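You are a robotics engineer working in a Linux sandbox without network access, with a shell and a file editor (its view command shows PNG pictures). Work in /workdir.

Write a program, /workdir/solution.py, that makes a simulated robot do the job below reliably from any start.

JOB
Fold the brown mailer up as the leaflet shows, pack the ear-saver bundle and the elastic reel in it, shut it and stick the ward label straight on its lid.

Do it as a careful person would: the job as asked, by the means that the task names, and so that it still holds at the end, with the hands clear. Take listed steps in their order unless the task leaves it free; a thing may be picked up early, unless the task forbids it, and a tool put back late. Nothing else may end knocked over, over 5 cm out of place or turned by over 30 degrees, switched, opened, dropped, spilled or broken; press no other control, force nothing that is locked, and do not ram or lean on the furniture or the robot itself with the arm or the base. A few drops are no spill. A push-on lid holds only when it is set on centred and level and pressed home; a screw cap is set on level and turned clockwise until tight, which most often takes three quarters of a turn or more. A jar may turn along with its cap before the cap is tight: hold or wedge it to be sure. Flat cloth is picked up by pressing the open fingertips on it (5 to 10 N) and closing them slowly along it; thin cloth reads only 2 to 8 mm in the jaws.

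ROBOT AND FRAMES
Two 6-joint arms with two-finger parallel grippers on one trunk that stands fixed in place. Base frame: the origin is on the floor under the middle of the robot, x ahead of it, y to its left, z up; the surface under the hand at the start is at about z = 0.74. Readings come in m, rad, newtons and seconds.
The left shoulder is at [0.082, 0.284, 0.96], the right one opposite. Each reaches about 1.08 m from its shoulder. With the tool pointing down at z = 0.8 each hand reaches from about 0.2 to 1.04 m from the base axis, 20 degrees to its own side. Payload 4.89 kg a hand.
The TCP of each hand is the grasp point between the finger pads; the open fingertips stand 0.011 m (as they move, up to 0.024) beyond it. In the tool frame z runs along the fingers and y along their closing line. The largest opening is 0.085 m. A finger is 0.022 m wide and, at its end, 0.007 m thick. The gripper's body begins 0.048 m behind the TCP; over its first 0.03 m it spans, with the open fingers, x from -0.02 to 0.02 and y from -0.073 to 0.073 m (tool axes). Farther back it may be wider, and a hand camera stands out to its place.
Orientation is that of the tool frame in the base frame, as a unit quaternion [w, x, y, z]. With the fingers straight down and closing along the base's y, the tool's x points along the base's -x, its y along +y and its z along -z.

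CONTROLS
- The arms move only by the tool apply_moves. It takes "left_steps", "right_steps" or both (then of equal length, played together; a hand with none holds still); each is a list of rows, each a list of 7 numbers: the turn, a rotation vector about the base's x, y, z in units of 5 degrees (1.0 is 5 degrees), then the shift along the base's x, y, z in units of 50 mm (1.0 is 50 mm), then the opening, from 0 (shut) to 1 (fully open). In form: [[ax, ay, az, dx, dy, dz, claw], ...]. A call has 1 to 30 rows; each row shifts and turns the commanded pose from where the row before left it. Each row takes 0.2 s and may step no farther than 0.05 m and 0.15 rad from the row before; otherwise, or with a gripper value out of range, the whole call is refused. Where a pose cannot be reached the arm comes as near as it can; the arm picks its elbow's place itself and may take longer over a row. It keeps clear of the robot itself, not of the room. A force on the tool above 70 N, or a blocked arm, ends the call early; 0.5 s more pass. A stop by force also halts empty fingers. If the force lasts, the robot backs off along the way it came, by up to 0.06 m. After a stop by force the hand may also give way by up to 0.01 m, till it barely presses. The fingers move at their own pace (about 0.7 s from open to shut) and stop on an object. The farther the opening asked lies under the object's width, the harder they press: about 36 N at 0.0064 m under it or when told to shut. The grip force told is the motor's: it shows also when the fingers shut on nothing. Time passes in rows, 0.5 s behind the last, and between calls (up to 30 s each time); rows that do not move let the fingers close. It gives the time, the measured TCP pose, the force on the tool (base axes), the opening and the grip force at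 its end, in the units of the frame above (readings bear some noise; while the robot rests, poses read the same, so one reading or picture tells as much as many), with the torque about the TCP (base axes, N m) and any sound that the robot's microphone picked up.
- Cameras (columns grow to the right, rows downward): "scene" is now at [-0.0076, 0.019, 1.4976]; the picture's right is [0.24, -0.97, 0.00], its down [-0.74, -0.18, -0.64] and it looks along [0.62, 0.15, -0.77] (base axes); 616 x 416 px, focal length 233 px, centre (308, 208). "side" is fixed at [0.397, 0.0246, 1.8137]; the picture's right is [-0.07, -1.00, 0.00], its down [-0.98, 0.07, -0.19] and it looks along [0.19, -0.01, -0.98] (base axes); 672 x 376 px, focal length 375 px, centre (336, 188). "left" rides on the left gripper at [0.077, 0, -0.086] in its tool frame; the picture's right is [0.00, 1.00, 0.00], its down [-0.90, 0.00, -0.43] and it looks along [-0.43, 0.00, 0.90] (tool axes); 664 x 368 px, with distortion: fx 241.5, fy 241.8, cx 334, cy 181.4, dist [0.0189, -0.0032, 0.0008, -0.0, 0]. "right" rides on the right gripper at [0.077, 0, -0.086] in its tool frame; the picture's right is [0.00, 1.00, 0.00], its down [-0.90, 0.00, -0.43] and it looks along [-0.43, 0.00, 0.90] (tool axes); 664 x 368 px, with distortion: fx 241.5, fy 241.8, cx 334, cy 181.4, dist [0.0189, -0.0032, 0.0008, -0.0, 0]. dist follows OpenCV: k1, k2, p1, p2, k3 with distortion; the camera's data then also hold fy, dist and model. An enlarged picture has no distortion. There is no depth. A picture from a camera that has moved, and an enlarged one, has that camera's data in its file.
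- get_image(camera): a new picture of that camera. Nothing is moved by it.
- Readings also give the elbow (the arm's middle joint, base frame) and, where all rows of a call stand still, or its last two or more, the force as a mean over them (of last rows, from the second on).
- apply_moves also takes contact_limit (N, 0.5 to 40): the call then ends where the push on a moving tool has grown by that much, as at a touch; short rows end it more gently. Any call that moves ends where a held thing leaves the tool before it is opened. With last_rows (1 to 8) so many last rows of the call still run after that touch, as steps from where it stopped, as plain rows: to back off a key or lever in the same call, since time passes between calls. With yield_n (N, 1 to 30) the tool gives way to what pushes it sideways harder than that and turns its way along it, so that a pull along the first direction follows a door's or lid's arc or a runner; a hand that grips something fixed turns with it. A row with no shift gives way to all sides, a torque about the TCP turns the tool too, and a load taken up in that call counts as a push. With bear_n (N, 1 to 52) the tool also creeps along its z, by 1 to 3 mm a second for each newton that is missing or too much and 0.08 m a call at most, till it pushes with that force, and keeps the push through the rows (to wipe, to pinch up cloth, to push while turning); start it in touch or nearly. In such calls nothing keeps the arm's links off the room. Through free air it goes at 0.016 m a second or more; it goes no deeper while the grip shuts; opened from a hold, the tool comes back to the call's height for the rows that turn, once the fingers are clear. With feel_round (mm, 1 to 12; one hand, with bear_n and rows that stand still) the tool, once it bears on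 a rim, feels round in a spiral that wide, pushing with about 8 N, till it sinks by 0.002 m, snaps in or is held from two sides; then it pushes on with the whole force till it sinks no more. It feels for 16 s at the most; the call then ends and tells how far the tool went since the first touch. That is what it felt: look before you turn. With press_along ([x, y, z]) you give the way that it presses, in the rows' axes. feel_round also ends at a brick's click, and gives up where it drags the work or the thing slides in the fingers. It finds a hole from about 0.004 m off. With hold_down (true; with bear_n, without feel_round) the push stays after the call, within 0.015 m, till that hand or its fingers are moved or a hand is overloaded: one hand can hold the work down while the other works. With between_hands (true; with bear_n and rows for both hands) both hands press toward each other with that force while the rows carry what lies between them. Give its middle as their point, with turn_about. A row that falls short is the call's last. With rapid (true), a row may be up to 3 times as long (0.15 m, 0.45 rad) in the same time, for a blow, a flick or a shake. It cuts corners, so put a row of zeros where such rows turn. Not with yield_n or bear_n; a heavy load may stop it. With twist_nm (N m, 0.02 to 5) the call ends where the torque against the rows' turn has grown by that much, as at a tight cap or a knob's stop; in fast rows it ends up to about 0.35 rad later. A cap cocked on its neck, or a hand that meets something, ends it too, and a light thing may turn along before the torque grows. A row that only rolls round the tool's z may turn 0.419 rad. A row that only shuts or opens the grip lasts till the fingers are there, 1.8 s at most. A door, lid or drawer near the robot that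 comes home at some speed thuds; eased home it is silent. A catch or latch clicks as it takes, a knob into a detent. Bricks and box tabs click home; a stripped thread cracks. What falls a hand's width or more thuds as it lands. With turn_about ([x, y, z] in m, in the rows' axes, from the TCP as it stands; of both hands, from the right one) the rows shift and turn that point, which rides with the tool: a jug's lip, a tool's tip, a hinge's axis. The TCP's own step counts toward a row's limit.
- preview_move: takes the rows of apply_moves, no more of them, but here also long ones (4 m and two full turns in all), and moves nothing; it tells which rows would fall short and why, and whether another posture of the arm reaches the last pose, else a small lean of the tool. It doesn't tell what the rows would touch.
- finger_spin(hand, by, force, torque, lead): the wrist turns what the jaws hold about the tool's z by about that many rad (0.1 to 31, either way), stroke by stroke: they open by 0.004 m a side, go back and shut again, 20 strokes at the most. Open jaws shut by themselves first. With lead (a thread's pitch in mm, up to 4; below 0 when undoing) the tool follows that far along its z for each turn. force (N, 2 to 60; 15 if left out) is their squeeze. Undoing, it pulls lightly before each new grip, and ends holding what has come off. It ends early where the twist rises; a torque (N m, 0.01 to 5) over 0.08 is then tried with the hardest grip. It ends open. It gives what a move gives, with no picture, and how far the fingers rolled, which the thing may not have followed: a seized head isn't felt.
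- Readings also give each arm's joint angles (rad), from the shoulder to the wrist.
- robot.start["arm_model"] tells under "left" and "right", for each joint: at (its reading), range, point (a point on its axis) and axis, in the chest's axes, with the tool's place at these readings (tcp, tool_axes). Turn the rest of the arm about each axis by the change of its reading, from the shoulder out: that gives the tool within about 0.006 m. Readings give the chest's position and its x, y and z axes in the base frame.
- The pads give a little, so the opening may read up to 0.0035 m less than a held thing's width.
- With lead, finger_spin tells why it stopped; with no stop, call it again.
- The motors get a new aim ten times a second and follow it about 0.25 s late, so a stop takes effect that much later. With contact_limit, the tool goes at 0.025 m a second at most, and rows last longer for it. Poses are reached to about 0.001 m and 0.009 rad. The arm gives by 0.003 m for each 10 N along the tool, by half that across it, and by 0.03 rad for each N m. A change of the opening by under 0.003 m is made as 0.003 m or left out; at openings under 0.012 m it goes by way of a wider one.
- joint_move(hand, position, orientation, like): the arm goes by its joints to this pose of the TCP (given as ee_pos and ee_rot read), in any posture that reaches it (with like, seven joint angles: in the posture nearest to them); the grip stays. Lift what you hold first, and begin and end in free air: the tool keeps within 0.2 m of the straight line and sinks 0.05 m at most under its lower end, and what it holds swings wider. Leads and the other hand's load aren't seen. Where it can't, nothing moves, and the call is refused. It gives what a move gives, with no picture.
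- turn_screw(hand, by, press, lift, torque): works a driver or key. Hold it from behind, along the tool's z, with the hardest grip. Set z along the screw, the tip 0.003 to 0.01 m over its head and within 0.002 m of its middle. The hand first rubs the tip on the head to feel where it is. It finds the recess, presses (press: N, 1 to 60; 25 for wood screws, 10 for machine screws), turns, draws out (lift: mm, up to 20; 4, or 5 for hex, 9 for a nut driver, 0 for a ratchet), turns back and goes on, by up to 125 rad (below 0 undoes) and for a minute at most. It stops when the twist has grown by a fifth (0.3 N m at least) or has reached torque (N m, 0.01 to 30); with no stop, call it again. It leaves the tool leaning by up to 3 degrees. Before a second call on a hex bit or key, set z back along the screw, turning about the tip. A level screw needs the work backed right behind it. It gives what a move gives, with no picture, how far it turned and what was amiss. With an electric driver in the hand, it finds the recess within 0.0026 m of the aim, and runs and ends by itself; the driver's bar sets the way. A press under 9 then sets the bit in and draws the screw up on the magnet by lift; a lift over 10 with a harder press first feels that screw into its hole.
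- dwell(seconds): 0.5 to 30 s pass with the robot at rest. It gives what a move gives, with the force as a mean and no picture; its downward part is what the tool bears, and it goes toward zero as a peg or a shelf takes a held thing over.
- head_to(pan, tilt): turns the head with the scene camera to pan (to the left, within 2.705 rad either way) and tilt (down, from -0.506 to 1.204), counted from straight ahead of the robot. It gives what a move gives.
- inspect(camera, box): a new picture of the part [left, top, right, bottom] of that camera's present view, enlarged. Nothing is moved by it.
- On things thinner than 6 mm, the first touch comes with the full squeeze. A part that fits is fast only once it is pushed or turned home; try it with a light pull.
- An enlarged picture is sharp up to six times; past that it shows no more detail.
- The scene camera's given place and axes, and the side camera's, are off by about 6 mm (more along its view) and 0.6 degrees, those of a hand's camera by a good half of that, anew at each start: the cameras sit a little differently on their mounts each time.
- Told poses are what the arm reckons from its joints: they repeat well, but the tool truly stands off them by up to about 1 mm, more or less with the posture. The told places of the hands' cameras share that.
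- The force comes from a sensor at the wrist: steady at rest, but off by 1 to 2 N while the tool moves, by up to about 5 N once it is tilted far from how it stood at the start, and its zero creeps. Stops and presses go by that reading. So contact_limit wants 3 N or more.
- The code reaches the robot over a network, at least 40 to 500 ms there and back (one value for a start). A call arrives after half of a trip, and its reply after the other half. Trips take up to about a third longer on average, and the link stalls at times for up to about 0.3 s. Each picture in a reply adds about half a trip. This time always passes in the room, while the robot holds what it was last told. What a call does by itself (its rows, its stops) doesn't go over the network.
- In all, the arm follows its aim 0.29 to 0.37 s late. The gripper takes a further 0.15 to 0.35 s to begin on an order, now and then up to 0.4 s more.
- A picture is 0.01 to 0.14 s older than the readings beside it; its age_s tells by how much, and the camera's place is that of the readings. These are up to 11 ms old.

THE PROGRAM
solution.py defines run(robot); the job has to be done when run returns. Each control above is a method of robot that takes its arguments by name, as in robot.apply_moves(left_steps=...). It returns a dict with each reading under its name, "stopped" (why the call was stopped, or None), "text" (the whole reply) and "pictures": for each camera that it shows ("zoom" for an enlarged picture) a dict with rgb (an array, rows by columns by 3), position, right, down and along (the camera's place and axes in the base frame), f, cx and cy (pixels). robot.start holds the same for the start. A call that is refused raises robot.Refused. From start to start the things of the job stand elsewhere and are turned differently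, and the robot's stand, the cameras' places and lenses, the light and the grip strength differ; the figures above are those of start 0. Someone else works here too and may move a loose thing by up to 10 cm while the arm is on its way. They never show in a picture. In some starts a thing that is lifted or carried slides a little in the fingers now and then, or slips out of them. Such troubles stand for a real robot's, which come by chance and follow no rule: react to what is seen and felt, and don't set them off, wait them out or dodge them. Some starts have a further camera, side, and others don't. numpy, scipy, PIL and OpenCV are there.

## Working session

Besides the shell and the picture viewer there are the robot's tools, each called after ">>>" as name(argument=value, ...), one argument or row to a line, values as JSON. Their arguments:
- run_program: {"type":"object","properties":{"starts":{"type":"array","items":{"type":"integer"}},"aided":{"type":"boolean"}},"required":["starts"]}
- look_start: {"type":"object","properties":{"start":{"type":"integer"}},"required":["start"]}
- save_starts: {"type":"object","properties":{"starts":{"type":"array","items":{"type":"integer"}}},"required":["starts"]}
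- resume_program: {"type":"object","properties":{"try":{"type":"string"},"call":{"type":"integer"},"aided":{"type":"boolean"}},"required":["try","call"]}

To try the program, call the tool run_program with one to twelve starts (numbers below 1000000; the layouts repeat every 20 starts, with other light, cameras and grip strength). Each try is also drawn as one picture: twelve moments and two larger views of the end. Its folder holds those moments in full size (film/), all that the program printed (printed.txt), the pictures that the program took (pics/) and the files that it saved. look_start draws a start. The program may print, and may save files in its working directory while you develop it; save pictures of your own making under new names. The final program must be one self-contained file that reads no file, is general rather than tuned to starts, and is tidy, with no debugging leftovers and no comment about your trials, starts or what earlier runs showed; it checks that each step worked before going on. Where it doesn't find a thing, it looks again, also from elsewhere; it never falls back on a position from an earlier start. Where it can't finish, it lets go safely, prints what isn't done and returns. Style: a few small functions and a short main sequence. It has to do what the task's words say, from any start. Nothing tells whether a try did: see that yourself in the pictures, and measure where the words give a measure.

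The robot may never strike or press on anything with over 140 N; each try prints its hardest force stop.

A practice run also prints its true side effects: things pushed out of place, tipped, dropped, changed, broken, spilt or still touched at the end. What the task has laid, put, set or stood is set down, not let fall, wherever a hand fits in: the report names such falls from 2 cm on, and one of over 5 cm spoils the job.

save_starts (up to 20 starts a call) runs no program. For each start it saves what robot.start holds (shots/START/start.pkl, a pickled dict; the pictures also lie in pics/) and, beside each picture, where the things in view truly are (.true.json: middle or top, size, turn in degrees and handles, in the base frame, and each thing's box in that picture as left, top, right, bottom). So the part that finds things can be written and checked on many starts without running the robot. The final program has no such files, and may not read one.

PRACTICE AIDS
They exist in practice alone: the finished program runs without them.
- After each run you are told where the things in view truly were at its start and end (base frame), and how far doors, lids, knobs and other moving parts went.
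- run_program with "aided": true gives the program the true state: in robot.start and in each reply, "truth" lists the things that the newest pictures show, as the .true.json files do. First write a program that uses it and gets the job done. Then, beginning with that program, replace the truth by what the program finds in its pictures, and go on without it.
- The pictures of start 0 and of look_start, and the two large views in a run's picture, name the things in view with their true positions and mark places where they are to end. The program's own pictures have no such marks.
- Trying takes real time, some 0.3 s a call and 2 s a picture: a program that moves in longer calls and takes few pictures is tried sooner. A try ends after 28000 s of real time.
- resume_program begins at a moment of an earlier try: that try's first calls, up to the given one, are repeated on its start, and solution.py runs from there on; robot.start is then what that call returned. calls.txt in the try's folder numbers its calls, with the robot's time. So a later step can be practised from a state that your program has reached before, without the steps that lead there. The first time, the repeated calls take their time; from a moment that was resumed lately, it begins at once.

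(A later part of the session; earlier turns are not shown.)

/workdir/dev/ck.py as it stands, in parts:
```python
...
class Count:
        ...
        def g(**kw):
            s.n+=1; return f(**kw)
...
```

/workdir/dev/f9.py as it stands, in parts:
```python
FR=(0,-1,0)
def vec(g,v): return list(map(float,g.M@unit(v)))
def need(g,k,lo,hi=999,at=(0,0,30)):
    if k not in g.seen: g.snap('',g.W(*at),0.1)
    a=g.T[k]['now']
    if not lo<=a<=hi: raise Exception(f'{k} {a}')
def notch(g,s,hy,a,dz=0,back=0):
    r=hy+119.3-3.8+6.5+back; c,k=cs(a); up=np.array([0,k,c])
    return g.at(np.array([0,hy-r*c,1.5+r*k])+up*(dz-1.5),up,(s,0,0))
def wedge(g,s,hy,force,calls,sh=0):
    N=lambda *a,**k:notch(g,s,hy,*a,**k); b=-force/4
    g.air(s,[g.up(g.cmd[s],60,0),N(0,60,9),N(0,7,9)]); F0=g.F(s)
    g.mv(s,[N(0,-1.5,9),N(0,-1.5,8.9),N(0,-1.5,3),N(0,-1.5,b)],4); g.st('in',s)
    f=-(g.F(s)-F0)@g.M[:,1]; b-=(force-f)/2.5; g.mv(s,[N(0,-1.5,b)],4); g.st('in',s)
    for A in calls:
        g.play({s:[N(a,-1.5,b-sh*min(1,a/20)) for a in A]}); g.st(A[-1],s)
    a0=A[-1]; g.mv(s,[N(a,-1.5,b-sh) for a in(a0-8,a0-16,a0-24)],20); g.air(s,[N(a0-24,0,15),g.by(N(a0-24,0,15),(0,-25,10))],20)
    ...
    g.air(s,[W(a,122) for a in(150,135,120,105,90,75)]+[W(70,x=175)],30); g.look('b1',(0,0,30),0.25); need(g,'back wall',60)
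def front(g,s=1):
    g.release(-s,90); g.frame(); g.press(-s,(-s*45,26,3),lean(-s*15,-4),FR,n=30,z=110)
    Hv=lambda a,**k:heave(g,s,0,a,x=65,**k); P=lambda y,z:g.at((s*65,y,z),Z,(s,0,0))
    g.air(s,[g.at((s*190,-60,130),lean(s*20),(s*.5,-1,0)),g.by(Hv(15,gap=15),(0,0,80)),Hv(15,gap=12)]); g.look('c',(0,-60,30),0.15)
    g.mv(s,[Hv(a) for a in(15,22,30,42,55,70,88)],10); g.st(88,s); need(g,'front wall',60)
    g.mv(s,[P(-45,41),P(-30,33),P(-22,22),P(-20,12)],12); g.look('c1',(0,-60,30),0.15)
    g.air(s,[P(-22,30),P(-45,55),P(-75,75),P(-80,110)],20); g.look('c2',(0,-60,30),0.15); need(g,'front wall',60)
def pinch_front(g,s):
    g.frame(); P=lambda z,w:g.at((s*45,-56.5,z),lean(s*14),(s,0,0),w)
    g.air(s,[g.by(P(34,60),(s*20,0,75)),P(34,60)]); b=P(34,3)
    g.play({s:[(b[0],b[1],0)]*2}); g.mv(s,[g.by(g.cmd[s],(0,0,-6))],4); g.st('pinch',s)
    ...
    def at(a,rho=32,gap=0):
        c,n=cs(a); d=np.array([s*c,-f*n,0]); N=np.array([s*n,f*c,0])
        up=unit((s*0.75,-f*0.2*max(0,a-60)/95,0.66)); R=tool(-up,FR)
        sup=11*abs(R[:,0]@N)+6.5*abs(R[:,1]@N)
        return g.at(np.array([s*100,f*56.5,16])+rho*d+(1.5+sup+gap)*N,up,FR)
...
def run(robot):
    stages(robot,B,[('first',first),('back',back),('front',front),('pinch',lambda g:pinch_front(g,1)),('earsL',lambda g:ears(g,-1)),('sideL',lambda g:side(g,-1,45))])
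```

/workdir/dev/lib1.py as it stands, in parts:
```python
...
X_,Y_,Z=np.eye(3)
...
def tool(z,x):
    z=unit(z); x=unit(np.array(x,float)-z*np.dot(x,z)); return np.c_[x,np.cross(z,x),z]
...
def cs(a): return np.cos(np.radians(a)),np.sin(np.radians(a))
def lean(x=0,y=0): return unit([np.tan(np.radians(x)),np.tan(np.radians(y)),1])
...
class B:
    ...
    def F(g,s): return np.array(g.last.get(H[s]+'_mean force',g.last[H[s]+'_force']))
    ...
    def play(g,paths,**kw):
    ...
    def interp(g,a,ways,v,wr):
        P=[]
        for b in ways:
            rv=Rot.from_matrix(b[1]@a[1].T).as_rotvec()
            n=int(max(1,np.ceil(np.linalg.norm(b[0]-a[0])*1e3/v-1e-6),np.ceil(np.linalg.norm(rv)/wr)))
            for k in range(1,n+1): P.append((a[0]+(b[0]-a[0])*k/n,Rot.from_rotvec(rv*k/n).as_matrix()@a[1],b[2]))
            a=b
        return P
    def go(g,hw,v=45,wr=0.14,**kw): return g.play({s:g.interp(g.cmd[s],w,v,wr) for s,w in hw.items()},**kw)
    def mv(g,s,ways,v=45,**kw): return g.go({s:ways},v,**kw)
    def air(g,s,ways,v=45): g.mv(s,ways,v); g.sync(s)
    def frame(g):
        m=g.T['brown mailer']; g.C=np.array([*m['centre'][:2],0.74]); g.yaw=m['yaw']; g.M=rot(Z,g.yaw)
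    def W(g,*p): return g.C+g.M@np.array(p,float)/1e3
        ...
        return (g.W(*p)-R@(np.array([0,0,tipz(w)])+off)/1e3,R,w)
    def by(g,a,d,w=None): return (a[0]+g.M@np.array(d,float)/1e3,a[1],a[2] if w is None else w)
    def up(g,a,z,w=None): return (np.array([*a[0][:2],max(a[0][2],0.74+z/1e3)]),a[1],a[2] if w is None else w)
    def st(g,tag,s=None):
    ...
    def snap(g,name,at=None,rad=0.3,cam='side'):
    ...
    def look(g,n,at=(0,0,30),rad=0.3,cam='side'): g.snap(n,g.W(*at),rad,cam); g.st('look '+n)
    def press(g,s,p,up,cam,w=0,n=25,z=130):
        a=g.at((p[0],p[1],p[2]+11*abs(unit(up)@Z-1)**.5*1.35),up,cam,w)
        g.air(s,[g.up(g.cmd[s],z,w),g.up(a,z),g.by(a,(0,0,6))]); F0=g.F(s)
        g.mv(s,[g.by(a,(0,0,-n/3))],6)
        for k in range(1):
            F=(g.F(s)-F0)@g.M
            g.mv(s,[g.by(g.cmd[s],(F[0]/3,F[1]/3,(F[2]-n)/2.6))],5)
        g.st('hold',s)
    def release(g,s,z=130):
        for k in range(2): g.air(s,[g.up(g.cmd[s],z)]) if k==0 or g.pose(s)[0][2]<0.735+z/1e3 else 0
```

View /tmp/a.png

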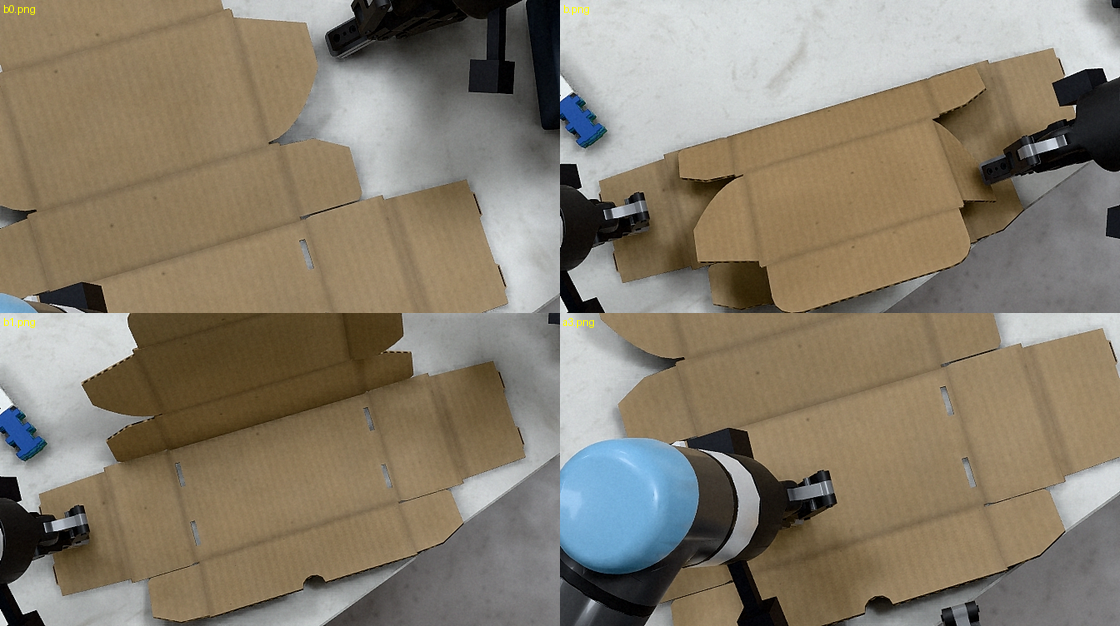

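```bash
cd /workdir/dev; python - <<'E'
s=open('lib1.py').read()
s=s.replace('''    def by(g,a,d''','''    def pad(g,p,up,cam,w,side):
        R=tool(-np.array(up,float),cam); return g.at(p,up,cam,w,off=(0,np.sign(R[:,1]@side)*w/2,0))
    def by(g,a,d''')
open('lib1.py','w').write(s)
s=open('f9.py').read()
a=s.index('def need'); b=s.index('def notch')
s=s[:a]+'''def need(g,k,lo,hi=999,at=(0,0,30)):
    for cam in('side','scene'):
        if k not in g.seen: g.snap('',g.W(*at),0.06,cam)
    a=g.T[k]['now']; g.p(k,a,'' if k in g.seen else 'unseen')
    if k in g.seen and not lo<=a<=hi: raise Exception(f'{k} {a}')
'''+s[b:]
a=s.index('def wedge'); b=s.index('def front')
s=s[:a]+'''def wedge(g,s,force=10):
    N=lambda *a,**k:notch(g,s,56.5,*a,**k); b=0
    g.air(s,[g.up(g.cmd[s],60,0),N(0,60,10),N(0,7,10)]); F0=g.F(s)
    g.mv(s,[N(0,-3.5,10),N(0,-3.5,9.9),N(0,-3.5,4),N(0,-3.5,b)],4)
    f=-(g.F(s)-F0)@g.M[:,1]; b-=(force-f)/2.8; g.mv(s,[N(0,-3.5,b)],4); g.st('in',s)
    g.play({s:[N(0.5,-2,b)]+[N(a,-2,b-1.2*min(1,a/20)) for a in np.arange(2,42,3)]}); g.st('top',s)
    g.mv(s,[N(a,-2,b-1) for a in(33,25,17)],20); g.air(s,[N(17,0,15),g.by(N(17,0,15),(0,-25,10))],20)
def heave(g,s,base,wall,x=55,d=20,gap=0,w=60):
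    c,k=cs(base); cw,kw=cs(wall); ct,kt=cs(np.clip(88-wall,0,25)); up=np.array([0,-kt,ct]); nf=np.array([0,ct,kt])
    p=np.array([s*x,56.5-113*c-62.8*cw-1.5*kw,1.5+113*k+62.8*kw-1.5*cw])-up*d-nf*(gap+6.5*(w==0))
    if p[2]<2.5: p=p+up*(2.5-p[2])/ct
    return g.pad(p,up,(s,0,0),w,-Y_)
def scoop(g,s):
    P=lambda u,z=1.8:g.pad((s*55,-119.3+u,z),lean(0,-25),(s,0,0),60,-Y_)
    g.air(s,[P(-25,40),P(-9,10)]); F0=g.F(s); g.mv(s,[P(-8),P(0)],5)
    for u in(2.5,5,8,11):
        g.mv(s,[P(u)],5); f=-(g.F(s)-F0)@g.M[:,1]
        if f>3.5: break
    g.st('feel',s); u-=f/2.7; a0=max(1,(2.75+u/.466)/3.07); d0=np.clip(u/.42,0,20); pre=4.5 if f>3.5 else 0; g.p('u',u,f)
    Hv=lambda a:heave(g,s,a,a,d=np.interp(a,(20,38),(d0,20)),gap=-np.interp(a,(20,38),(pre/2.7,0)))
    g.mv(s,[Hv(a) for a in(a0,a0+2,13,20,29,38)],12); g.st(38,s);g.mv(s,[Hv(a) for a in(48,58)],25); g.st(58,s); need(g,'back wall',35)
def first(g,s=1):
    g.frame(); g.press(-s,(-s*55,100,3),lean(-s*22,5),FR,n=32)
    wedge(g,s); g.look('a1',(0,0,0),0.2); scoop(g,s)
    g.mv(s,[heave(g,s,a,a) for a in(46,34,22,12)],30); g.st('down',s)
    g.release(-s,70)
    def P(a,dz=0):
        c,k=cs(a); return g.at((-s*45,56.5-87*c+11+1.5*k,4.7+87*k+dz),lean(-s*15),FR)
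    g.air(-s,[P(42),P(34)]); g.mv(-s,[P(a) for a in(27,20,12)],10)
    g.go({-s:[P(9),P(6),P(3),P(0),P(0,-5),P(0,-11)],s:[heave(g,s,b,w) for b,w in((9,18),(6,25),(3,31),(0,37),(0,39),(0,41))]},10)
    g.mv(s,[heave(g,s,0,w) for w in(48,56)],10); g.st(56,s); need(g,'front wall',40)
    g.air(s,[heave(g,s,0,w) for w in(45,35,24)]+[heave(g,s,0,18,gap=12),g.by(heave(g,s,0,18,gap=20),(0,0,50))],20); g.look('a3',(0,0,30),0.2)
def lid_at(g,s,a,x=70,L=45,r=180):
    c,k=cs(a); o=11*k+32*max(c,0)+4*max(-c,0)+1.5
    return g.at((s*x,56.5+r*c+o*k,max(7,1.5+r*k-o*c)),lean(s*L),FR)
def back(g,s=1):
    g.frame(); W=lambda *a,**k:lid_at(g,s,*a,**k)
    g.air(s,[g.at((s*130,-60,120),lean(s*25),(s*.5,-1,0)),g.at((s*150,100,130),lean(s*45),FR),g.at((s*125,245,110),lean(s*45),FR),g.by(W(12,x=110),(0,8,0))]); g.look('b0',(100,150,30),0.2)
    g.mv(s,[g.by(W(12),(0,8,0))],15); g.mv(s,[W(a) for a in(22,35,45,60,75,90,100)],30); g.st(100,s); need(g,'back wall',70)
    g.mv(s,[W(a) for a in(85,70,55,40)],45); g.st(40,s)
    g.release(-s,90); g.press(-s,(-s*203,0,3),lean(-s*20),FR,n=30,z=90)
    g.mv(s,[W(a) for a in(55,70,85,100,115,130,145,160)]+[W(168)],35); g.st(168,s); g.look('b',(0,0,30),0.25); need(g,'back wall',100,at=(0,30,15))
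    g.air(s,[W(a) for a in(155,140,125,110,95,80)]+[W(75,x=130)],40); g.look('b1',(0,0,30),0.25); need(g,'back wall',60,at=(0,56,30))
'''+s[b:]
s=s.replace("Hv=lambda a,**k:heave(g,s,0,a,x=65,**k)","Hv=lambda a,**k:heave(g,s,0,a,x=65,w=0,**k)")
s=s.replace("g.air(s,[g.at((s*190,-60,130)","g.air(s,[g.at((s*200,80,170),lean(s*40),FR),g.at((s*190,-60,130)")
open('f9.py','w').write(s)
E
./mk lib1.py ck.py f9.py
```

```text
(no output)
```

>>> run_program(
  starts=[134,154],
  aided=true,
)

```text
start 134: the program ran to its end; ended at 33 s after 16 calls; force stops 0; side effects: sp mailer back is still touched; picture: runs/025_start134/film.png
truly, at the start (base frame, m): brown mailer middle [0.561, -0.001, 0.741], turned -65.0 degrees; ear-saver bundle middle [0.587, 0.301, 0.749], turned 50.0 degrees; brown mailer inside top [0.564, 0.001, 0.743], turned -65.0 degrees; elastic reel middle [0.515, 0.365, 0.749], turned -49.0 degrees; ward label middle [0.782, -0.295, 0.815], turned -75.0 degrees; brown mailer right inner wall middle [0.646, -0.186, 0.741], turned to 0.0 degrees (shut 90.0, open 0.0); brown mailer right wall top middle [0.632, -0.155, 0.741], turned to 0.0 degrees (shut 90.0, open 0.0); brown mailer right outer wall middle [0.617, -0.123, 0.741], turned to -0.0 degrees (shut 90.0, open 0.0); brown mailer right front ear middle [0.534, -0.15, 0.741], turned to -0.0 degrees (shut 90.0, open 0.0); small stock carton middle [0.7, 0.544, 0.785], turned -45.0 degrees; brown mailer right back ear middle [0.692, -0.078, 0.741], turned to 0.0 degrees (shut 90.0, open 0.0); label feeder middle [0.828, -0.283, 0.777], turned -75.0 degrees; leaflet middle [0.918, 0.241, 0.873], turned -44.0 degrees; brown mailer front wall middle [0.481, -0.037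, 0.741], turned to 0.0 degrees (shut 90.0, open 0.0); brown mailer left lid wing middle [0.671, 0.177, 0.741], turned to 0.0 degrees (shut 90.0, open 0.0); brown mailer right lid wing middle [0.768, -0.032, 0.741], turned to 0.0 degrees (shut 90.0, open 0.0)
truly, at the end (base frame, m): brown mailer middle [0.564, -0.002, 0.743], turned -64.0 degrees; ear-saver bundle middle [0.587, 0.301, 0.749], turned 50.0 degrees; brown mailer inside top [0.567, 0.0, 0.745], turned -64.0 degrees; elastic reel middle [0.515, 0.365, 0.749], turned -49.0 degrees; ward label middle [0.782, -0.295, 0.815], turned -75.0 degrees; brown mailer left back ear middle [0.587, 0.149, 0.742], turned to 0.4 degrees (shut 90.0, open 0.0); brown mailer back wall middle [0.643, 0.037, 0.741], turned to 1.7 degrees (shut 90.0, open 0.0); brown mailer left lid wing middle [0.671, 0.178, 0.742], turned to 0.6 degrees (shut 90.0, open 0.0); brown mailer lid middle [0.721, 0.074, 0.742], turned to 0.4 degrees (shut 90.0, open 0.0); brown mailer left outer wall middle [0.505, 0.12, 0.743], turned to 0.2 degrees (shut 90.0, open 0.0); brown mailer left wall top middle [0.49, 0.151, 0.743], turned to -0.0 degrees (shut 90.0, open 0.0); brown mailer tuck flap middle [0.795, 0.11, 0.742], turned to -0.0 degrees (shut 90.0, open 0.0); brown mailer left inner wall middle [0.475, 0.182, 0.743], turned to -0.0 degrees (shut 90.0, open 0.0); brown mailer front wall middle [0.485, -0.039, 0.752], turned to 10.4 degrees (shut 90.0, open 0.0); brown mailer right outer wall middle [0.622, -0.123, 0.743], turned to 0.1 degrees (shut 90.0, open 0.0); brown mailer right front ear middle [0.541, -0.152, 0.752], turned to -0.1 degrees (shut 90.0, open 0.0)
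truly, parts that move: brown mailer right inner wall turns from 90 (shut) to 0 (open) degrees: 0 at the start, 0 to 0 on the way, 0 at the end; brown mailer right wall top turns from 90 (shut) to 0 (open) degrees: 0 at the start, 0 to 0 on the way, 0 at the end; brown mailer right outer wall turns from 90 (shut) to 0 (open) degrees: -0 at the start, -0 to 0.1 on the way, 0.1 at the end; brown mailer right front ear turns from 90 (shut) to 0 (open) degrees: -0 at the start, -0.1 to -0 on the way, -0.1 at the end; brown mailer right back ear turns from 90 (shut) to 0 (open) degrees: 0 at the start, 0 to 0 on the way, 0 at the end; brown mailer front wall turns from 90 (shut) to 0 (open) degrees: 0 at the start, -0.1 to 10.4 on the way, 10.4 at the end; brown mailer left lid wing turns from 90 (shut) to 0 (open) degrees: 0 at the start, 0 to 0.6 on the way, 0.6 at the end; brown mailer right lid wing turns from 90 (shut) to 0 (open) degrees: 0 at the start, 0 to 0 on the way, 0 at the end

start 154: the program ran to its end; ended at 136 s after 70 calls; force stops 0; side effects: sp mailer front is still touched; picture: runs/025_start154/film.png
truly, at the start (base frame, m): brown mailer middle [0.561, -0.001, 0.741], turned -65.0 degrees; ear-saver bundle middle [0.587, 0.301, 0.749], turned 50.0 degrees; brown mailer inside top [0.564, 0.001, 0.743], turned -65.0 degrees; elastic reel middle [0.515, 0.365, 0.749], turned -49.0 degrees; ward label middle [0.782, -0.295, 0.815], turned -75.0 degrees; brown mailer right front ear middle [0.534, -0.15, 0.741], turned to -0.0 degrees (shut 90.0, open 0.0); brown mailer right outer wall middle [0.617, -0.123, 0.741], turned to -0.0 degrees (shut 90.0, open 0.0); brown mailer right wall top middle [0.632, -0.155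, 0.741], turned to 0.0 degrees (shut 90.0, open 0.0); brown mailer front wall middle [0.481, -0.037, 0.741], turned to 0.0 degrees (shut 90.0, open 0.0); brown mailer right inner wall middle [0.646, -0.186, 0.741], turned to 0.0 degrees (shut 90.0, open 0.0); small stock carton middle [0.7, 0.544, 0.785], turned -45.0 degrees; brown mailer right back ear middle [0.692, -0.078, 0.741], turned to 0.0 degrees (shut 90.0, open 0.0); brown mailer back wall middle [0.641, 0.036, 0.741], turned to -0.0 degrees (shut 90.0, open 0.0); leaflet middle [0.918, 0.241, 0.873], turned -44.0 degrees; brown mailer left front ear middle [0.43, 0.077, 0.741], turned to -0.0 degrees (shut 90.0, open 0.0); brown mailer right lid wing middle [0.768, -0.032, 0.741], turned to 0.0 degrees (shut 90.0, open 0.0)
truly, at the end (base frame, m): brown mailer middle [0.583, -0.02, 0.741], turned -63.0 degrees; ear-saver bundle middle [0.587, 0.301, 0.749], turned 50.0 degrees; brown mailer inside top [0.586, -0.019, 0.743], turned -63.0 degrees; elastic reel middle [0.515, 0.365, 0.749], turned -49.0 degrees; ward label middle [0.782, -0.295, 0.815], turned -75.0 degrees; brown mailer front wall middle [0.532, -0.045, 0.773], turned to 90.3 degrees (shut 90.0, open 0.0); brown mailer left wall top middle [0.507, 0.132, 0.742], turned to -0.6 degrees (shut 90.0, open 0.0); brown mailer right front ear middle [0.575, -0.16, 0.772], turned to -31.5 degrees (shut 90.0, open 0.0); brown mailer left outer wall middle [0.522, 0.1, 0.742], turned to 0.1 degrees (shut 90.0, open 0.0); brown mailer left inner wall middle [0.492, 0.162, 0.742], turned to 0.5 degrees (shut 90.0, open 0.0); brown mailer left back ear middle [0.598, 0.127, 0.76], turned to -1.1 degrees (shut 90.0, open 0.0); brown mailer left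 lid wing middle [0.617, 0.126, 0.836], turned to 0.3 degrees (shut 90.0, open 0.0); brown mailer left front ear middle [0.466, 0.057, 0.772], turned to -31.7 degrees (shut 90.0, open 0.0); brown mailer right outer wall middle [0.643, -0.141, 0.742], turned to 0.3 degrees (shut 90.0, open 0.0); brown mailer back wall middle [0.655, 0.016, 0.762], turned to 39.7 degrees (shut 90.0, open 0.0); brown mailer right back ear middle [0.71, -0.096, 0.761], turned to -0.5 degrees (shut 90.0, open 0.0)
truly, parts that move: brown mailer right front ear turns from 90 (shut) to 0 (open) degrees: -0 at the start, -44.3 to -0 on the way, -31.5 at the end; brown mailer right outer wall turns from 90 (shut) to 0 (open) degrees: -0 at the start, -0.1 to 0.6 on the way, 0.3 at the end; brown mailer right wall top turns from 90 (shut) to 0 (open) degrees: 0 at the start, 0 to 0 on the way, 0 at the end; brown mailer front wall turns from 90 (shut) to 0 (open) degrees: 0 at the start, 0 to 152.3 on the way, 90.3 at the end; brown mailer right inner wall turns from 90 (shut) to 0 (open) degrees: 0 at the start, 0 to 0 on the way, 0 at the end; brown mailer right back ear turns from 90 (shut) to 0 (open) degrees: 0 at the start, -1.2 to 0.1 on the way, -0.5 at the end; brown mailer back wall turns from 90 (shut) to 0 (open) degrees: -0 at the start, -0.1 to 93.6 on the way, 39.7 at the end; brown mailer left front ear turns from 90 (shut) to 0 (open) degrees: -0 at the start, -55.4 to 0.4 on the way, -31.7 at the end
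```

```bash
cd /workdir; dev/lg
```

```text
## 025_start134
hold tip[-54.9 100.0 3.3] e[-0.2 1.5 12.9] F[-3.3 -4.1 28.1] w0 O[-0.1 -0.2 0.0]  box(0 0 2 0 0)
in tip[-0.1 -125.4 -0.0] e[-0.1 -2.6 3.5] F[-2.0 -9.3 13.5] w0 O[-2.4 -3.3 27.5]  box(0 0 2 0 0)
top tip[0.4 -79.9 115.3] e[0.4 0.1 -0.2] F[-1.7 -0.4 0.1] w0 O[-2.1 -2.8 27.4]  box(0 1 2 0 0)
look a1   box(0 1 2 0 0)
feel tip[54.9 -89.6 14.9] e[-0.1 -2.2 0.2] F[2.3 -6.7 3.2] w62 O[-1.7 -1.4 27.8]  box(0 1 2 0 0)
u 2.5791977242847732 6.536166144431113
38 tip[55.1 -47.6 102.9] e[0.0 -0.1 -0.3] F[0.6 -0.3 0.1] w61 O[-1.2 0.0 27.4] bw=2 fw=10 box(2 2 3 1 2)
58 tip[55.3 -2.8 144.5] e[0.3 -0.4 0.0] F[0.5 -0.3 0.0] w61 O[-1.3 0.5 27.5] bw=2 fw=10 box(2 2 3 1 2)
back wall 1.7 
g.seen and not lo<=a<=hi: raise Exception(f'{k} {a}') ^^^^^^^^^^^^^^^^^^^^^^^^^^^ Exception: back wall 1.7
## 025_start154
hold tip[-55.3 100.3 3.1] e[0.3 1.3 12.5] F[-3.2 -4.9 30.5] w0 O[-0.0 0.2 -0.3]  box(0 0 2 0 0)
in tip[-0.1 -123.9 -0.5] e[-0.2 -2.0 3.0] F[-0.0 -9.3 12.7] w0 O[-2.8 -3.6 29.6]  box(0 0 2 0 0)
top tip[0.1 -79.3 114.6] e[0.1 0.1 -0.4] F[0.8 -1.1 -1.0] w0 O[-2.4 -3.7 30.5] bw=2 llw=1 box(0 0 4 0 2)
look a1  bw=2 llw=1 box(0 1 4 0 2)
feel tip[54.6 -87.5 14.5] e[-0.4 -3.1 -0.2] F[1.2 -8.4 3.4] w62 O[-2.1 -2.9 29.7] bw=3 llw=1 box(0 1 4 0 3)
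u 4.865424835438677 8.463352944315572
38 tip[54.2 -49.0 101.9] e[-0.8 -1.5 -1.3] F[0.2 -2.5 -0.5] w61 O[-2.0 -2.2 30.0] bw=34 fw=6 llw=1 box(1 11 34 0 35)
58 tip[54.1 -2.8 143.0] e[-1.0 -0.5 -1.4] F[-0.3 -1.2 -1.8] w60 O[-2.1 -2.7 30.2] bw=55 fw=5 llw=1 box(1 25 48 0 55)
back wall 54.7 
down tip[54.3 -80.5 30.9] e[-0.8 -0.4 -0.3] F[-0.3 0.3 -0.2] w60 O[-2.0 -2.4 30.0] bw=20 fw=1 llw=1 box(1 5 22 0 20)
56 tip[54.3 -58.7 46.2] e[-0.7 -1.3 -1.3] F[0.1 -5.5 -0.9] w61 O[-1.2 1.3 21.7] bw=20 fw=45 lbe=1 low=1 box(-0 7 1 4 0)
front wall 44.9 
look a3  bw=20 fw=19 lbe=1 low=1 box(-0 7 1 4 0)
== first call 26 t=52.8 wall=154
look b0  bw=20 fw=19 lbe=1 low=1 box(0 0 1 0 0)
100 tip[70.4 39.0 181.0] e[0.3 0.9 -0.0] F[0.7 2.3 2.2] w0 O[-1.8 -1.2 23.5] bw=94 fw=19 lbe=1 l=10 tf=1 box(-1 0 1 1 0)
back wall 93.6 
40 tip[70.6 215.7 92.2] e[0.5 0.2 0.4] F[1.0 -1.9 1.5] w0 O[-1.4 -0.6 23.5] bw=40 fw=19 lbe=1 l=1 tf=1 box(-1 0 1 1 0)
hold tip[-203.0 -0.3 2.6] e[0.5 0.8 10.3] F[-1.2 -2.9 28.3] w0 O[0.8 -1.6 1.4] bw=40 lbe=1 l=1 tf=1 box(-1 -0 2 1 0)
168 tip[70.4 -118.2 46.6] e[0.4 -0.2 0.2] F[1.3 -0.5 4.1] w0 O[-1.6 -2.8 29.2] fw=19 lbe=-4 liw=1 l=42 tf=2 box(-1 -0 2 1 0)
look b  fw=19 lbe=-4 liw=1 l=42 tf=2 box(-1 -0 2 1 0)
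back wall 39.7 unseen
look b1  bw=76 lbe=-1 l=20 rbe=-1 tf=2 box(-1 -0 2 1 0)
back wall 75.5 
== back call 42 t=84.7 wall=265
hold tip[-44.5 26.5 3.1] e[0.8 0.9 11.7] F[-4.9 -3.4 34.9] w0 O[0.5 -1.7 1.9] bw=15 fw=19 lbe=-1 low=1 l=105 box(24 -0 1 -5 0)
look c  bw=15 fw=19 lbe=-1 low=1 l=105 box(24 -0 1 -5 0)
88 tip[65.3 -66.8 43.5] e[0.4 -0.2 -0.7] F[0.7 -4.1 -1.8] w0 O[-2.7 -1.0 33.3] bw=14 fw=96 lbe=-1 l=105 box(25 2 1 -4 0)
front wall 95.8 
look c1  bw=14 fw=152 lbe=-1 lfe=-44 l=105 rfe=-44 box(25 3 1 -3 0)
look c2  bw=14 fw=80 lbe=-1 lfe=-32 l=105 rfe=-32 box(26 2 1 -3 0)
front wall 80.0 
== front call 54 t=107.0 wall=346
pinch tip[44.8 -56.4 33.6] e[-0.2 0.0 5.6] F[-0.3 -1.1 14.9] w3 O[-2.6 0.4 33.4] bw=14 fw=90 lbe=-1 lfe=-32 l=105 rfe=-32 box(0 0 1 0 0)
== pinch call 58 t=113.5 wall=372
look d  bw=34 fw=90 lfe=-32 l=62 rfe=-32 box(0 0 1 0 0)
90 tip[-105.8 -24.0 15.4] e[0.5 0.5 -0.6] F[-1.5 -0.9 1.5] w0 O[0.1 -0.7 14.9] bw=34 fw=90 lbe=-1 lfe=-32 rfe=-32 box(0 1 1 0 0)
160 tip[-73.5 -33.5 15.3] e[0.7 0.4 -0.7] F[-1.6 0.1 1.1] w0 O[-0.4 -0.9 15.8] bw=34 fw=90 lbe=-1 lfe=-32 rfe=-32 box(0 1 1 0 0)
off tip[-152.9 -24.5 55.7] e[0.0 0.0 0.0] F[-1.0 -0.6 1.1] w0 O[0.2 -1.0 15.8] bw=34 fw=90 lbe=-1 lfe=-32 rfe=-32 box(0 1 1 0 0)
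90 tip[-100.6 21.2 14.7] e[5.6 -2.9 -1.4] F[-1.5 -0.9 1.4] w0 O[4.0 -3.3 15.7] bw=40 fw=90 lbe=-1 lfe=-32 rfe=-32 box(4 0 2 -1 0)
160 tip[-69.1 30.0 14.8] e[4.8 -3.4 -1.4] F[-1.5 -1.2 1.6] w0 O[4.0 -3.5 15.6] bw=40 fw=90 lbe=-1 lfe=-32 l=59 rfe=-32 box(3 1 1 0 0)
off tip[-147.9 21.2 54.2] e[0.0 0.0 0.0] F[-0.8 -1.3 1.0] w0 O[3.2 -3.1 15.0] bw=40 fw=90 lbe=-1 lfe=-32 rfe=-32 box(3 1 1 0 0)
look d-1  bw=40 fw=90 lbe=-1 lfe=-32 rfe=-32 box(3 1 1 0 0)
left front ear -31.7 
and not lo<=a<=hi: raise Exception(f'{k} {a}') ^^^^^^^^^^^^^^^^^^^^^^^^^^^ Exception: left front ear -31.7
```

```bash
cd /workdir/dev
python - <<'E'
s=open('f9.py').read()
a=s.index('def wedge'); b=s.index('def pinch_front')
s=s[:a]+'''def wedge(g,s,force=10.5):
    N=lambda *a,**k:notch(g,s,56.5,*a,**k); b=-2
    g.air(s,[g.up(g.cmd[s],60,0),N(0,60,10),N(0,7,10)]); F0=g.F(s)
    g.mv(s,[N(0,-1.5,10),N(0,-1.5,9.9),N(0,-1.5,3),N(0,-1.5,b)],4)
    f=-(g.F(s)-F0)@g.M[:,1]; b-=(force-f)/3.3; g.mv(s,[N(0,-1.5,b)],4); g.st('in',s)
    g.play({s:[N(a,-1.5,b-1.5*min(1,a/20)) for a in np.arange(1,38,2)]}); g.st('top',s)
    g.mv(s,[N(a,-1.5,b-1) for a in(30,23,16)],20); g.air(s,[N(16,0,15),g.by(N(16,0,15),(0,-25,10))],20)
def heave(g,s,base,wall,x=50,d=20,gap=0,w=60):
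    c,k=cs(base); cw,kw=cs(wall); ct,kt=cs(np.clip(88-wall,0,25)); up=np.array([0,-kt,ct]); nf=np.array([0,ct,kt])
    r=62.8-(d if wall>88 else 0)
    p=np.array([s*x,56.5-113*c-r*cw-1.5*kw,1.5+113*k+r*kw-1.5*cw])-up*d*(wall<=88)-nf*gap
    if p[2]<2.5: p=p+up*(2.5-p[2])/ct
    return g.pad(p,up,(s,0,0),w,-Y_)
def scoop(g,s):
    P=lambda u,z=1.8:g.pad((s*50,-119.3+u,z),lean(0,-25),(s,0,0),60,-Y_)
    g.air(s,[P(-25,40),P(-9,10)]); F0=g.F(s); g.mv(s,[P(-8),P(0)],5)
    for u in(3,5.5,8,11):
        g.mv(s,[P(u)],5); f=-(g.F(s)-F0)@g.M[:,1]
        if f>4: break
    u-=f/2.7; a0=max(1,(2.75+u/.466)/3.07); d0=np.clip(u/.42,0,20); pre=5.5 if f>4 else 0; g.p('u %.1f %.1f'%(u,f))
    Hv=lambda a:heave(g,s,a,a,d=np.interp(a,(20,38),(d0,20)),gap=-np.interp(a,(20,38),(pre/2.7,0)))
    g.mv(s,[Hv(a) for a in(a0,a0+2,13,20,29,38,48,58)],12); g.st(58,s); need(g,'back wall',35)
def first(g,s=1):
    g.frame(); g.press(-s,(-s*55,100,3),lean(-s*22,5),FR,n=32)
    wedge(g,s); g.look('a1',(0,0,0),0.2); scoop(g,s)
    g.mv(s,[heave(g,s,a,a) for a in(46,34,22,12)],30)
    g.release(-s,70)
    def P(a,dz=0):
        c,k=cs(a); return g.at((-s*28,56.5-52*c+11+1.5*k,5.2+52*k+dz),lean(-s*20,-5),FR)
    g.air(-s,[P(50,10),P(40)]); g.mv(-s,[P(a) for a in(30,20,12)],8)
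    g.go({-s:[P(9,-1),P(6,-3),P(3,-6),P(0,-9),P(0,-13),P(0,-17)],s:[heave(g,s,b,w) for b,w in((9,13),(6,16),(3,20),(0,25),(0,28),(0,31))]},10); g.st('flat',-s)
    Hv=lambda w,**k:heave(g,s,0,w,d=np.interp(w,(50,80),(20,15)),**k)
    g.mv(s,[Hv(w) for w in(42,54,66,78,88,100,112,124,132,139)],12); g.st(139,s); need(g,'front wall',100)
    g.air(s,[Hv(w) for w in(124,108,92,78,62)]+[Hv(62,gap=6),g.by(Hv(62,gap=6),(0,-10,70))],20); g.look('a3',(0,0,30),0.2)
def lid_at(g,s,a,x=70,L=45,r=180,t=0):
    c,k=cs(a); o=11*k+32*max(c,0)+4*max(-c,0)+1.5
    return g.at((s*x,56.5+r*c+o*k,max(7,1.5+r*k-o*c)),lean(s*L,t),FR)
def back(g,s=1):
    g.frame(); W=lambda *a,**k:lid_at(g,s,*a,**k)
    g.air(s,[g.at((s*130,-60,120),lean(s*25),(s*.5,-1,0)),g.at((s*150,100,130),lean(s*45),FR),g.at((s*125,245,110),lean(s*45),FR),g.by(W(12,x=110),(0,8,0))])
    g.mv(s,[g.by(W(12),(0,8,0))],15); g.mv(s,[W(a) for a in(22,35,45,60,75,92)],30); g.st(92,s); need(g,'back wall',70)
    g.mv(s,[W(a) for a in(78,65,52,38)],45)
    g.release(-s,110); g.press(-s,(-s*195,0,3),lean(-s*20),FR,n=38,z=110)
    V=lambda a:W(a,r=np.interp(a,(90,115),(180,125)),t=np.interp(a,(70,95),(0,15)))
    g.mv(s,[V(a) for a in(55,70,85,100,115,130,144)],30); g.st(144,s); g.look('b',(0,0,30),0.25)
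    g.air(s,[V(a) for a in(130,115,100,85,72)]+[W(68,x=130)],40); g.look('b1',(0,0,30),0.25); need(g,'back wall',60,at=(0,56,30))
'''+s[b:]
s=s.replace("('front',front),","")
s=s.replace("g.air(s,[g.by(P(34,60),(s*20,0,75)),P(34,60)])","g.air(s,[g.at((s*200,90,170),lean(s*40),FR),g.at((s*170,-60,140),lean(s*20),(s*.5,-1,0)),g.by(P(34,60),(s*20,-5,75)),P(34,60)])")
open('f9.py','w').write(s)
E
./mk lib1.py ck.py f9.py
```

```text
(no output)
```

>>> run_program(
  starts=[174,194],
  aided=true,
)

```text
start 174: the program ran to its end; ended at 144 s after 71 calls; force stops 0; side effects: sp mailer front is still touched; sp mailer left roll is still touched; sp mailer left inner is still touched; picture: runs/026_start174/film.png
truly, at the start (base frame, m): brown mailer middle [0.561, -0.001, 0.741], turned -65.0 degrees; ear-saver bundle middle [0.587, 0.301, 0.749], turned 50.0 degrees; brown mailer inside top [0.564, 0.001, 0.743], turned -65.0 degrees; elastic reel middle [0.515, 0.365, 0.749], turned -49.0 degrees; ward label middle [0.782, -0.295, 0.815], turned -75.0 degrees; small stock carton middle [0.7, 0.544, 0.785], turned -45.0 degrees; brown mailer right front ear middle [0.534, -0.15, 0.741], turned to -0.0 degrees (shut 90.0, open 0.0); brown mailer right outer wall middle [0.617, -0.123, 0.741], turned to -0.0 degrees (shut 90.0, open 0.0); brown mailer right wall top middle [0.632, -0.155, 0.741], turned to 0.0 degrees (shut 90.0, open 0.0); brown mailer right inner wall middle [0.646, -0.186, 0.741], turned to 0.0 degrees (shut 90.0, open 0.0); brown mailer front wall middle [0.481, -0.037, 0.741], turned to 0.0 degrees (shut 90.0, open 0.0); brown mailer right back ear middle [0.692, -0.078, 0.741], turned to 0.0 degrees (shut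 90.0, open 0.0); leaflet middle [0.918, 0.241, 0.873], turned -44.0 degrees; brown mailer left lid wing middle [0.671, 0.177, 0.741], turned to 0.0 degrees (shut 90.0, open 0.0); brown mailer back wall middle [0.641, 0.036, 0.741], turned to -0.0 degrees (shut 90.0, open 0.0); brown mailer left back ear middle [0.587, 0.149, 0.741], turned to 0.0 degrees (shut 90.0, open 0.0)
truly, at the end (base frame, m): brown mailer middle [0.565, -0.001, 0.741], turned -64.0 degrees; ear-saver bundle middle [0.587, 0.301, 0.749], turned 50.0 degrees; brown mailer inside top [0.568, 0.0, 0.743], turned -64.0 degrees; elastic reel middle [0.515, 0.365, 0.749], turned -49.0 degrees; ward label middle [0.782, -0.295, 0.815], turned -75.0 degrees; brown mailer left wall top middle [0.519, 0.09, 0.808], turned to 27.9 degrees (shut 90.0, open 0.0); brown mailer left inner wall middle [0.529, 0.07, 0.788], turned to 109.0 degrees (shut 90.0, open 0.0); brown mailer left outer wall middle [0.519, 0.091, 0.773], turned to 89.7 degrees (shut 90.0, open 0.0); brown mailer left front ear middle [0.492, 0.074, 0.772], turned to 89.5 degrees (shut 90.0, open 0.0); brown mailer front wall middle [0.514, -0.027, 0.773], turned to 89.4 degrees (shut 90.0, open 0.0); brown mailer left back ear middle [0.564, 0.11, 0.78], turned to 90.2 degrees (shut 90.0, open 0.0); brown mailer right front ear middle [0.569, -0.139, 0.772], turned to -0.1 degrees (shut 90.0, open 0.0); brown mailer right outer wall middle [0.624, -0.122, 0.742], turned to 0.4 degrees (shut 90.0, open 0.0); brown mailer left lid wing middle [0.614, 0.152, 0.846], turned to 0.1 degrees (shut 90.0, open 0.0); brown mailer back wall middle [0.629, 0.03, 0.769], turned to 61.9 degrees (shut 90.0, open 0.0); brown mailer right wall top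 middle [0.64, -0.154, 0.742], turned to -0.0 degrees (shut 90.0, open 0.0)
truly, parts that move: brown mailer right front ear turns from 90 (shut) to 0 (open) degrees: -0 at the start, -0.1 to -0 on the way, -0.1 at the end; brown mailer right outer wall turns from 90 (shut) to 0 (open) degrees: -0 at the start, -0 to 0.6 on the way, 0.4 at the end; brown mailer right wall top turns from 90 (shut) to 0 (open) degrees: 0 at the start, -0.1 to 0 on the way, -0 at the end; brown mailer right inner wall turns from 90 (shut) to 0 (open) degrees: 0 at the start, 0 to 0 on the way, -0 at the end; brown mailer front wall turns from 90 (shut) to 0 (open) degrees: 0 at the start, 0 to 133.7 on the way, 89.4 at the end; brown mailer right back ear turns from 90 (shut) to 0 (open) degrees: 0 at the start, -2.3 to 0 on the way, -1.1 at the end; brown mailer left lid wing turns from 90 (shut) to 0 (open) degrees: 0 at the start, 0 to 0.7 on the way, 0.1 at the end; brown mailer back wall turns from 90 (shut) to 0 (open) degrees: -0 at the start, -0.1 to 83 on the way, 61.9 at the end

start 194: the program ran to its end; ended at 138 s after 69 calls; force stops 0; side effects: sp mailer front is still touched; sp mailer left roll is still touched; sp mailer left inner is still touched; picture: runs/026_start194/film.png
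truly, at the start (base frame, m): brown mailer middle [0.561, -0.001, 0.741], turned -65.0 degrees; ear-saver bundle middle [0.587, 0.301, 0.749], turned 50.0 degrees; brown mailer inside top [0.564, 0.001, 0.743], turned -65.0 degrees; elastic reel middle [0.515, 0.365, 0.749], turned -49.0 degrees; ward label middle [0.782, -0.295, 0.815], turned -75.0 degrees; brown mailer right front ear middle [0.534, -0.15, 0.741], turned to -0.0 degrees (shut 90.0, open 0.0); brown mailer right outer wall middle [0.617, -0.123, 0.741], turned to -0.0 degrees (shut 90.0, open 0.0); brown mailer right wall top middle [0.632, -0.155, 0.741], turned to 0.0 degrees (shut 90.0, open 0.0); brown mailer front wall middle [0.481, -0.037, 0.741], turned to 0.0 degrees (shut 90.0, open 0.0); brown mailer right inner wall middle [0.646, -0.186, 0.741], turned to 0.0 degrees (shut 90.0, open 0.0); brown mailer left back ear middle [0.587, 0.149, 0.741], turned to 0.0 degrees (shut 90.0, open 0.0); brown mailer left inner wall middle [0.475, 0.185, 0.741], turned to 0.0 degrees (shut 90.0, open 0.0); brown mailer left lid wing middle [0.671, 0.177, 0.741], turned to 0.0 degrees (shut 90.0, open 0.0); brown mailer left wall top middle [0.49, 0.154, 0.741], turned to 0.0 degrees (shut 90.0, open 0.0); brown mailer right back ear middle [0.692, -0.078, 0.741], turned to 0.0 degrees (shut 90.0, open 0.0); brown mailer left outer wall middle [0.504, 0.122, 0.741], turned to -0.0 degrees (shut 90.0, open 0.0)
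truly, at the end (base frame, m): brown mailer middle [0.563, -0.003, 0.741], turned -64.0 degrees; ear-saver bundle middle [0.587, 0.301, 0.749], turned 50.0 degrees; brown mailer inside top [0.567, -0.001, 0.743], turned -64.0 degrees; elastic reel middle [0.515, 0.365, 0.749], turned -49.0 degrees; ward label middle [0.782, -0.295, 0.815], turned -75.0 degrees; brown mailer left wall top middle [0.518, 0.089, 0.808], turned to 30.3 degrees (shut 90.0, open 0.0); brown mailer left inner wall middle [0.528, 0.068, 0.788], turned to 107.0 degrees (shut 90.0, open 0.0); brown mailer left outer wall middle [0.517, 0.09, 0.773], turned to 89.5 degrees (shut 90.0, open 0.0); brown mailer left front ear middle [0.49, 0.073, 0.772], turned to 89.5 degrees (shut 90.0, open 0.0); brown mailer front wall middle [0.512, -0.028, 0.773], turned to 89.4 degrees (shut 90.0, open 0.0); brown mailer left back ear middle [0.563, 0.108, 0.78], turned to 90.1 degrees (shut 90.0, open 0.0); brown mailer right front ear middle [0.568, -0.14, 0.772], turned to -0.0 degrees (shut 90.0, open 0.0); brown mailer right outer wall middle [0.623, -0.124, 0.742], turned to 0.5 degrees (shut 90.0, open 0.0); brown mailer left lid wing middle [0.613, 0.15, 0.846], turned to 0.2 degrees (shut 90.0, open 0.0); brown mailer back wall middle [0.627, 0.029, 0.769], turned to 61.6 degrees (shut 90.0, open 0.0); brown mailer right wall top middle [0.639, -0.155, 0.742], turned to -0.0 degrees (shut 90.0, open 0.0)
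truly, parts that move: brown mailer right front ear turns from 90 (shut) to 0 (open) degrees: -0 at the start, -0.1 to -0 on the way, -0 at the end; brown mailer right outer wall turns from 90 (shut) to 0 (open) degrees: -0 at the start, -0 to 0.6 on the way, 0.5 at the end; brown mailer right wall top turns from 90 (shut) to 0 (open) degrees: 0 at the start, 0 to 0 on the way, -0 at the end; brown mailer front wall turns from 90 (shut) to 0 (open) degrees: 0 at the start, -0.2 to 134.1 on the way, 89.4 at the end; brown mailer right inner wall turns from 90 (shut) to 0 (open) degrees: 0 at the start, 0 to 0 on the way, -0 at the end; brown mailer left back ear turns from 90 (shut) to 0 (open) degrees: 0 at the start, -2.3 to 138.4 on the way, 90.1 at the end; brown mailer left inner wall turns from 90 (shut) to 0 (open) degrees: 0 at the start, -22.7 to 107 on the way, 107 at the end; brown mailer left lid wing turns from 90 (shut) to 0 (open) degrees: 0 at the start, 0 to 0.7 on the way, 0.2 at the end
```

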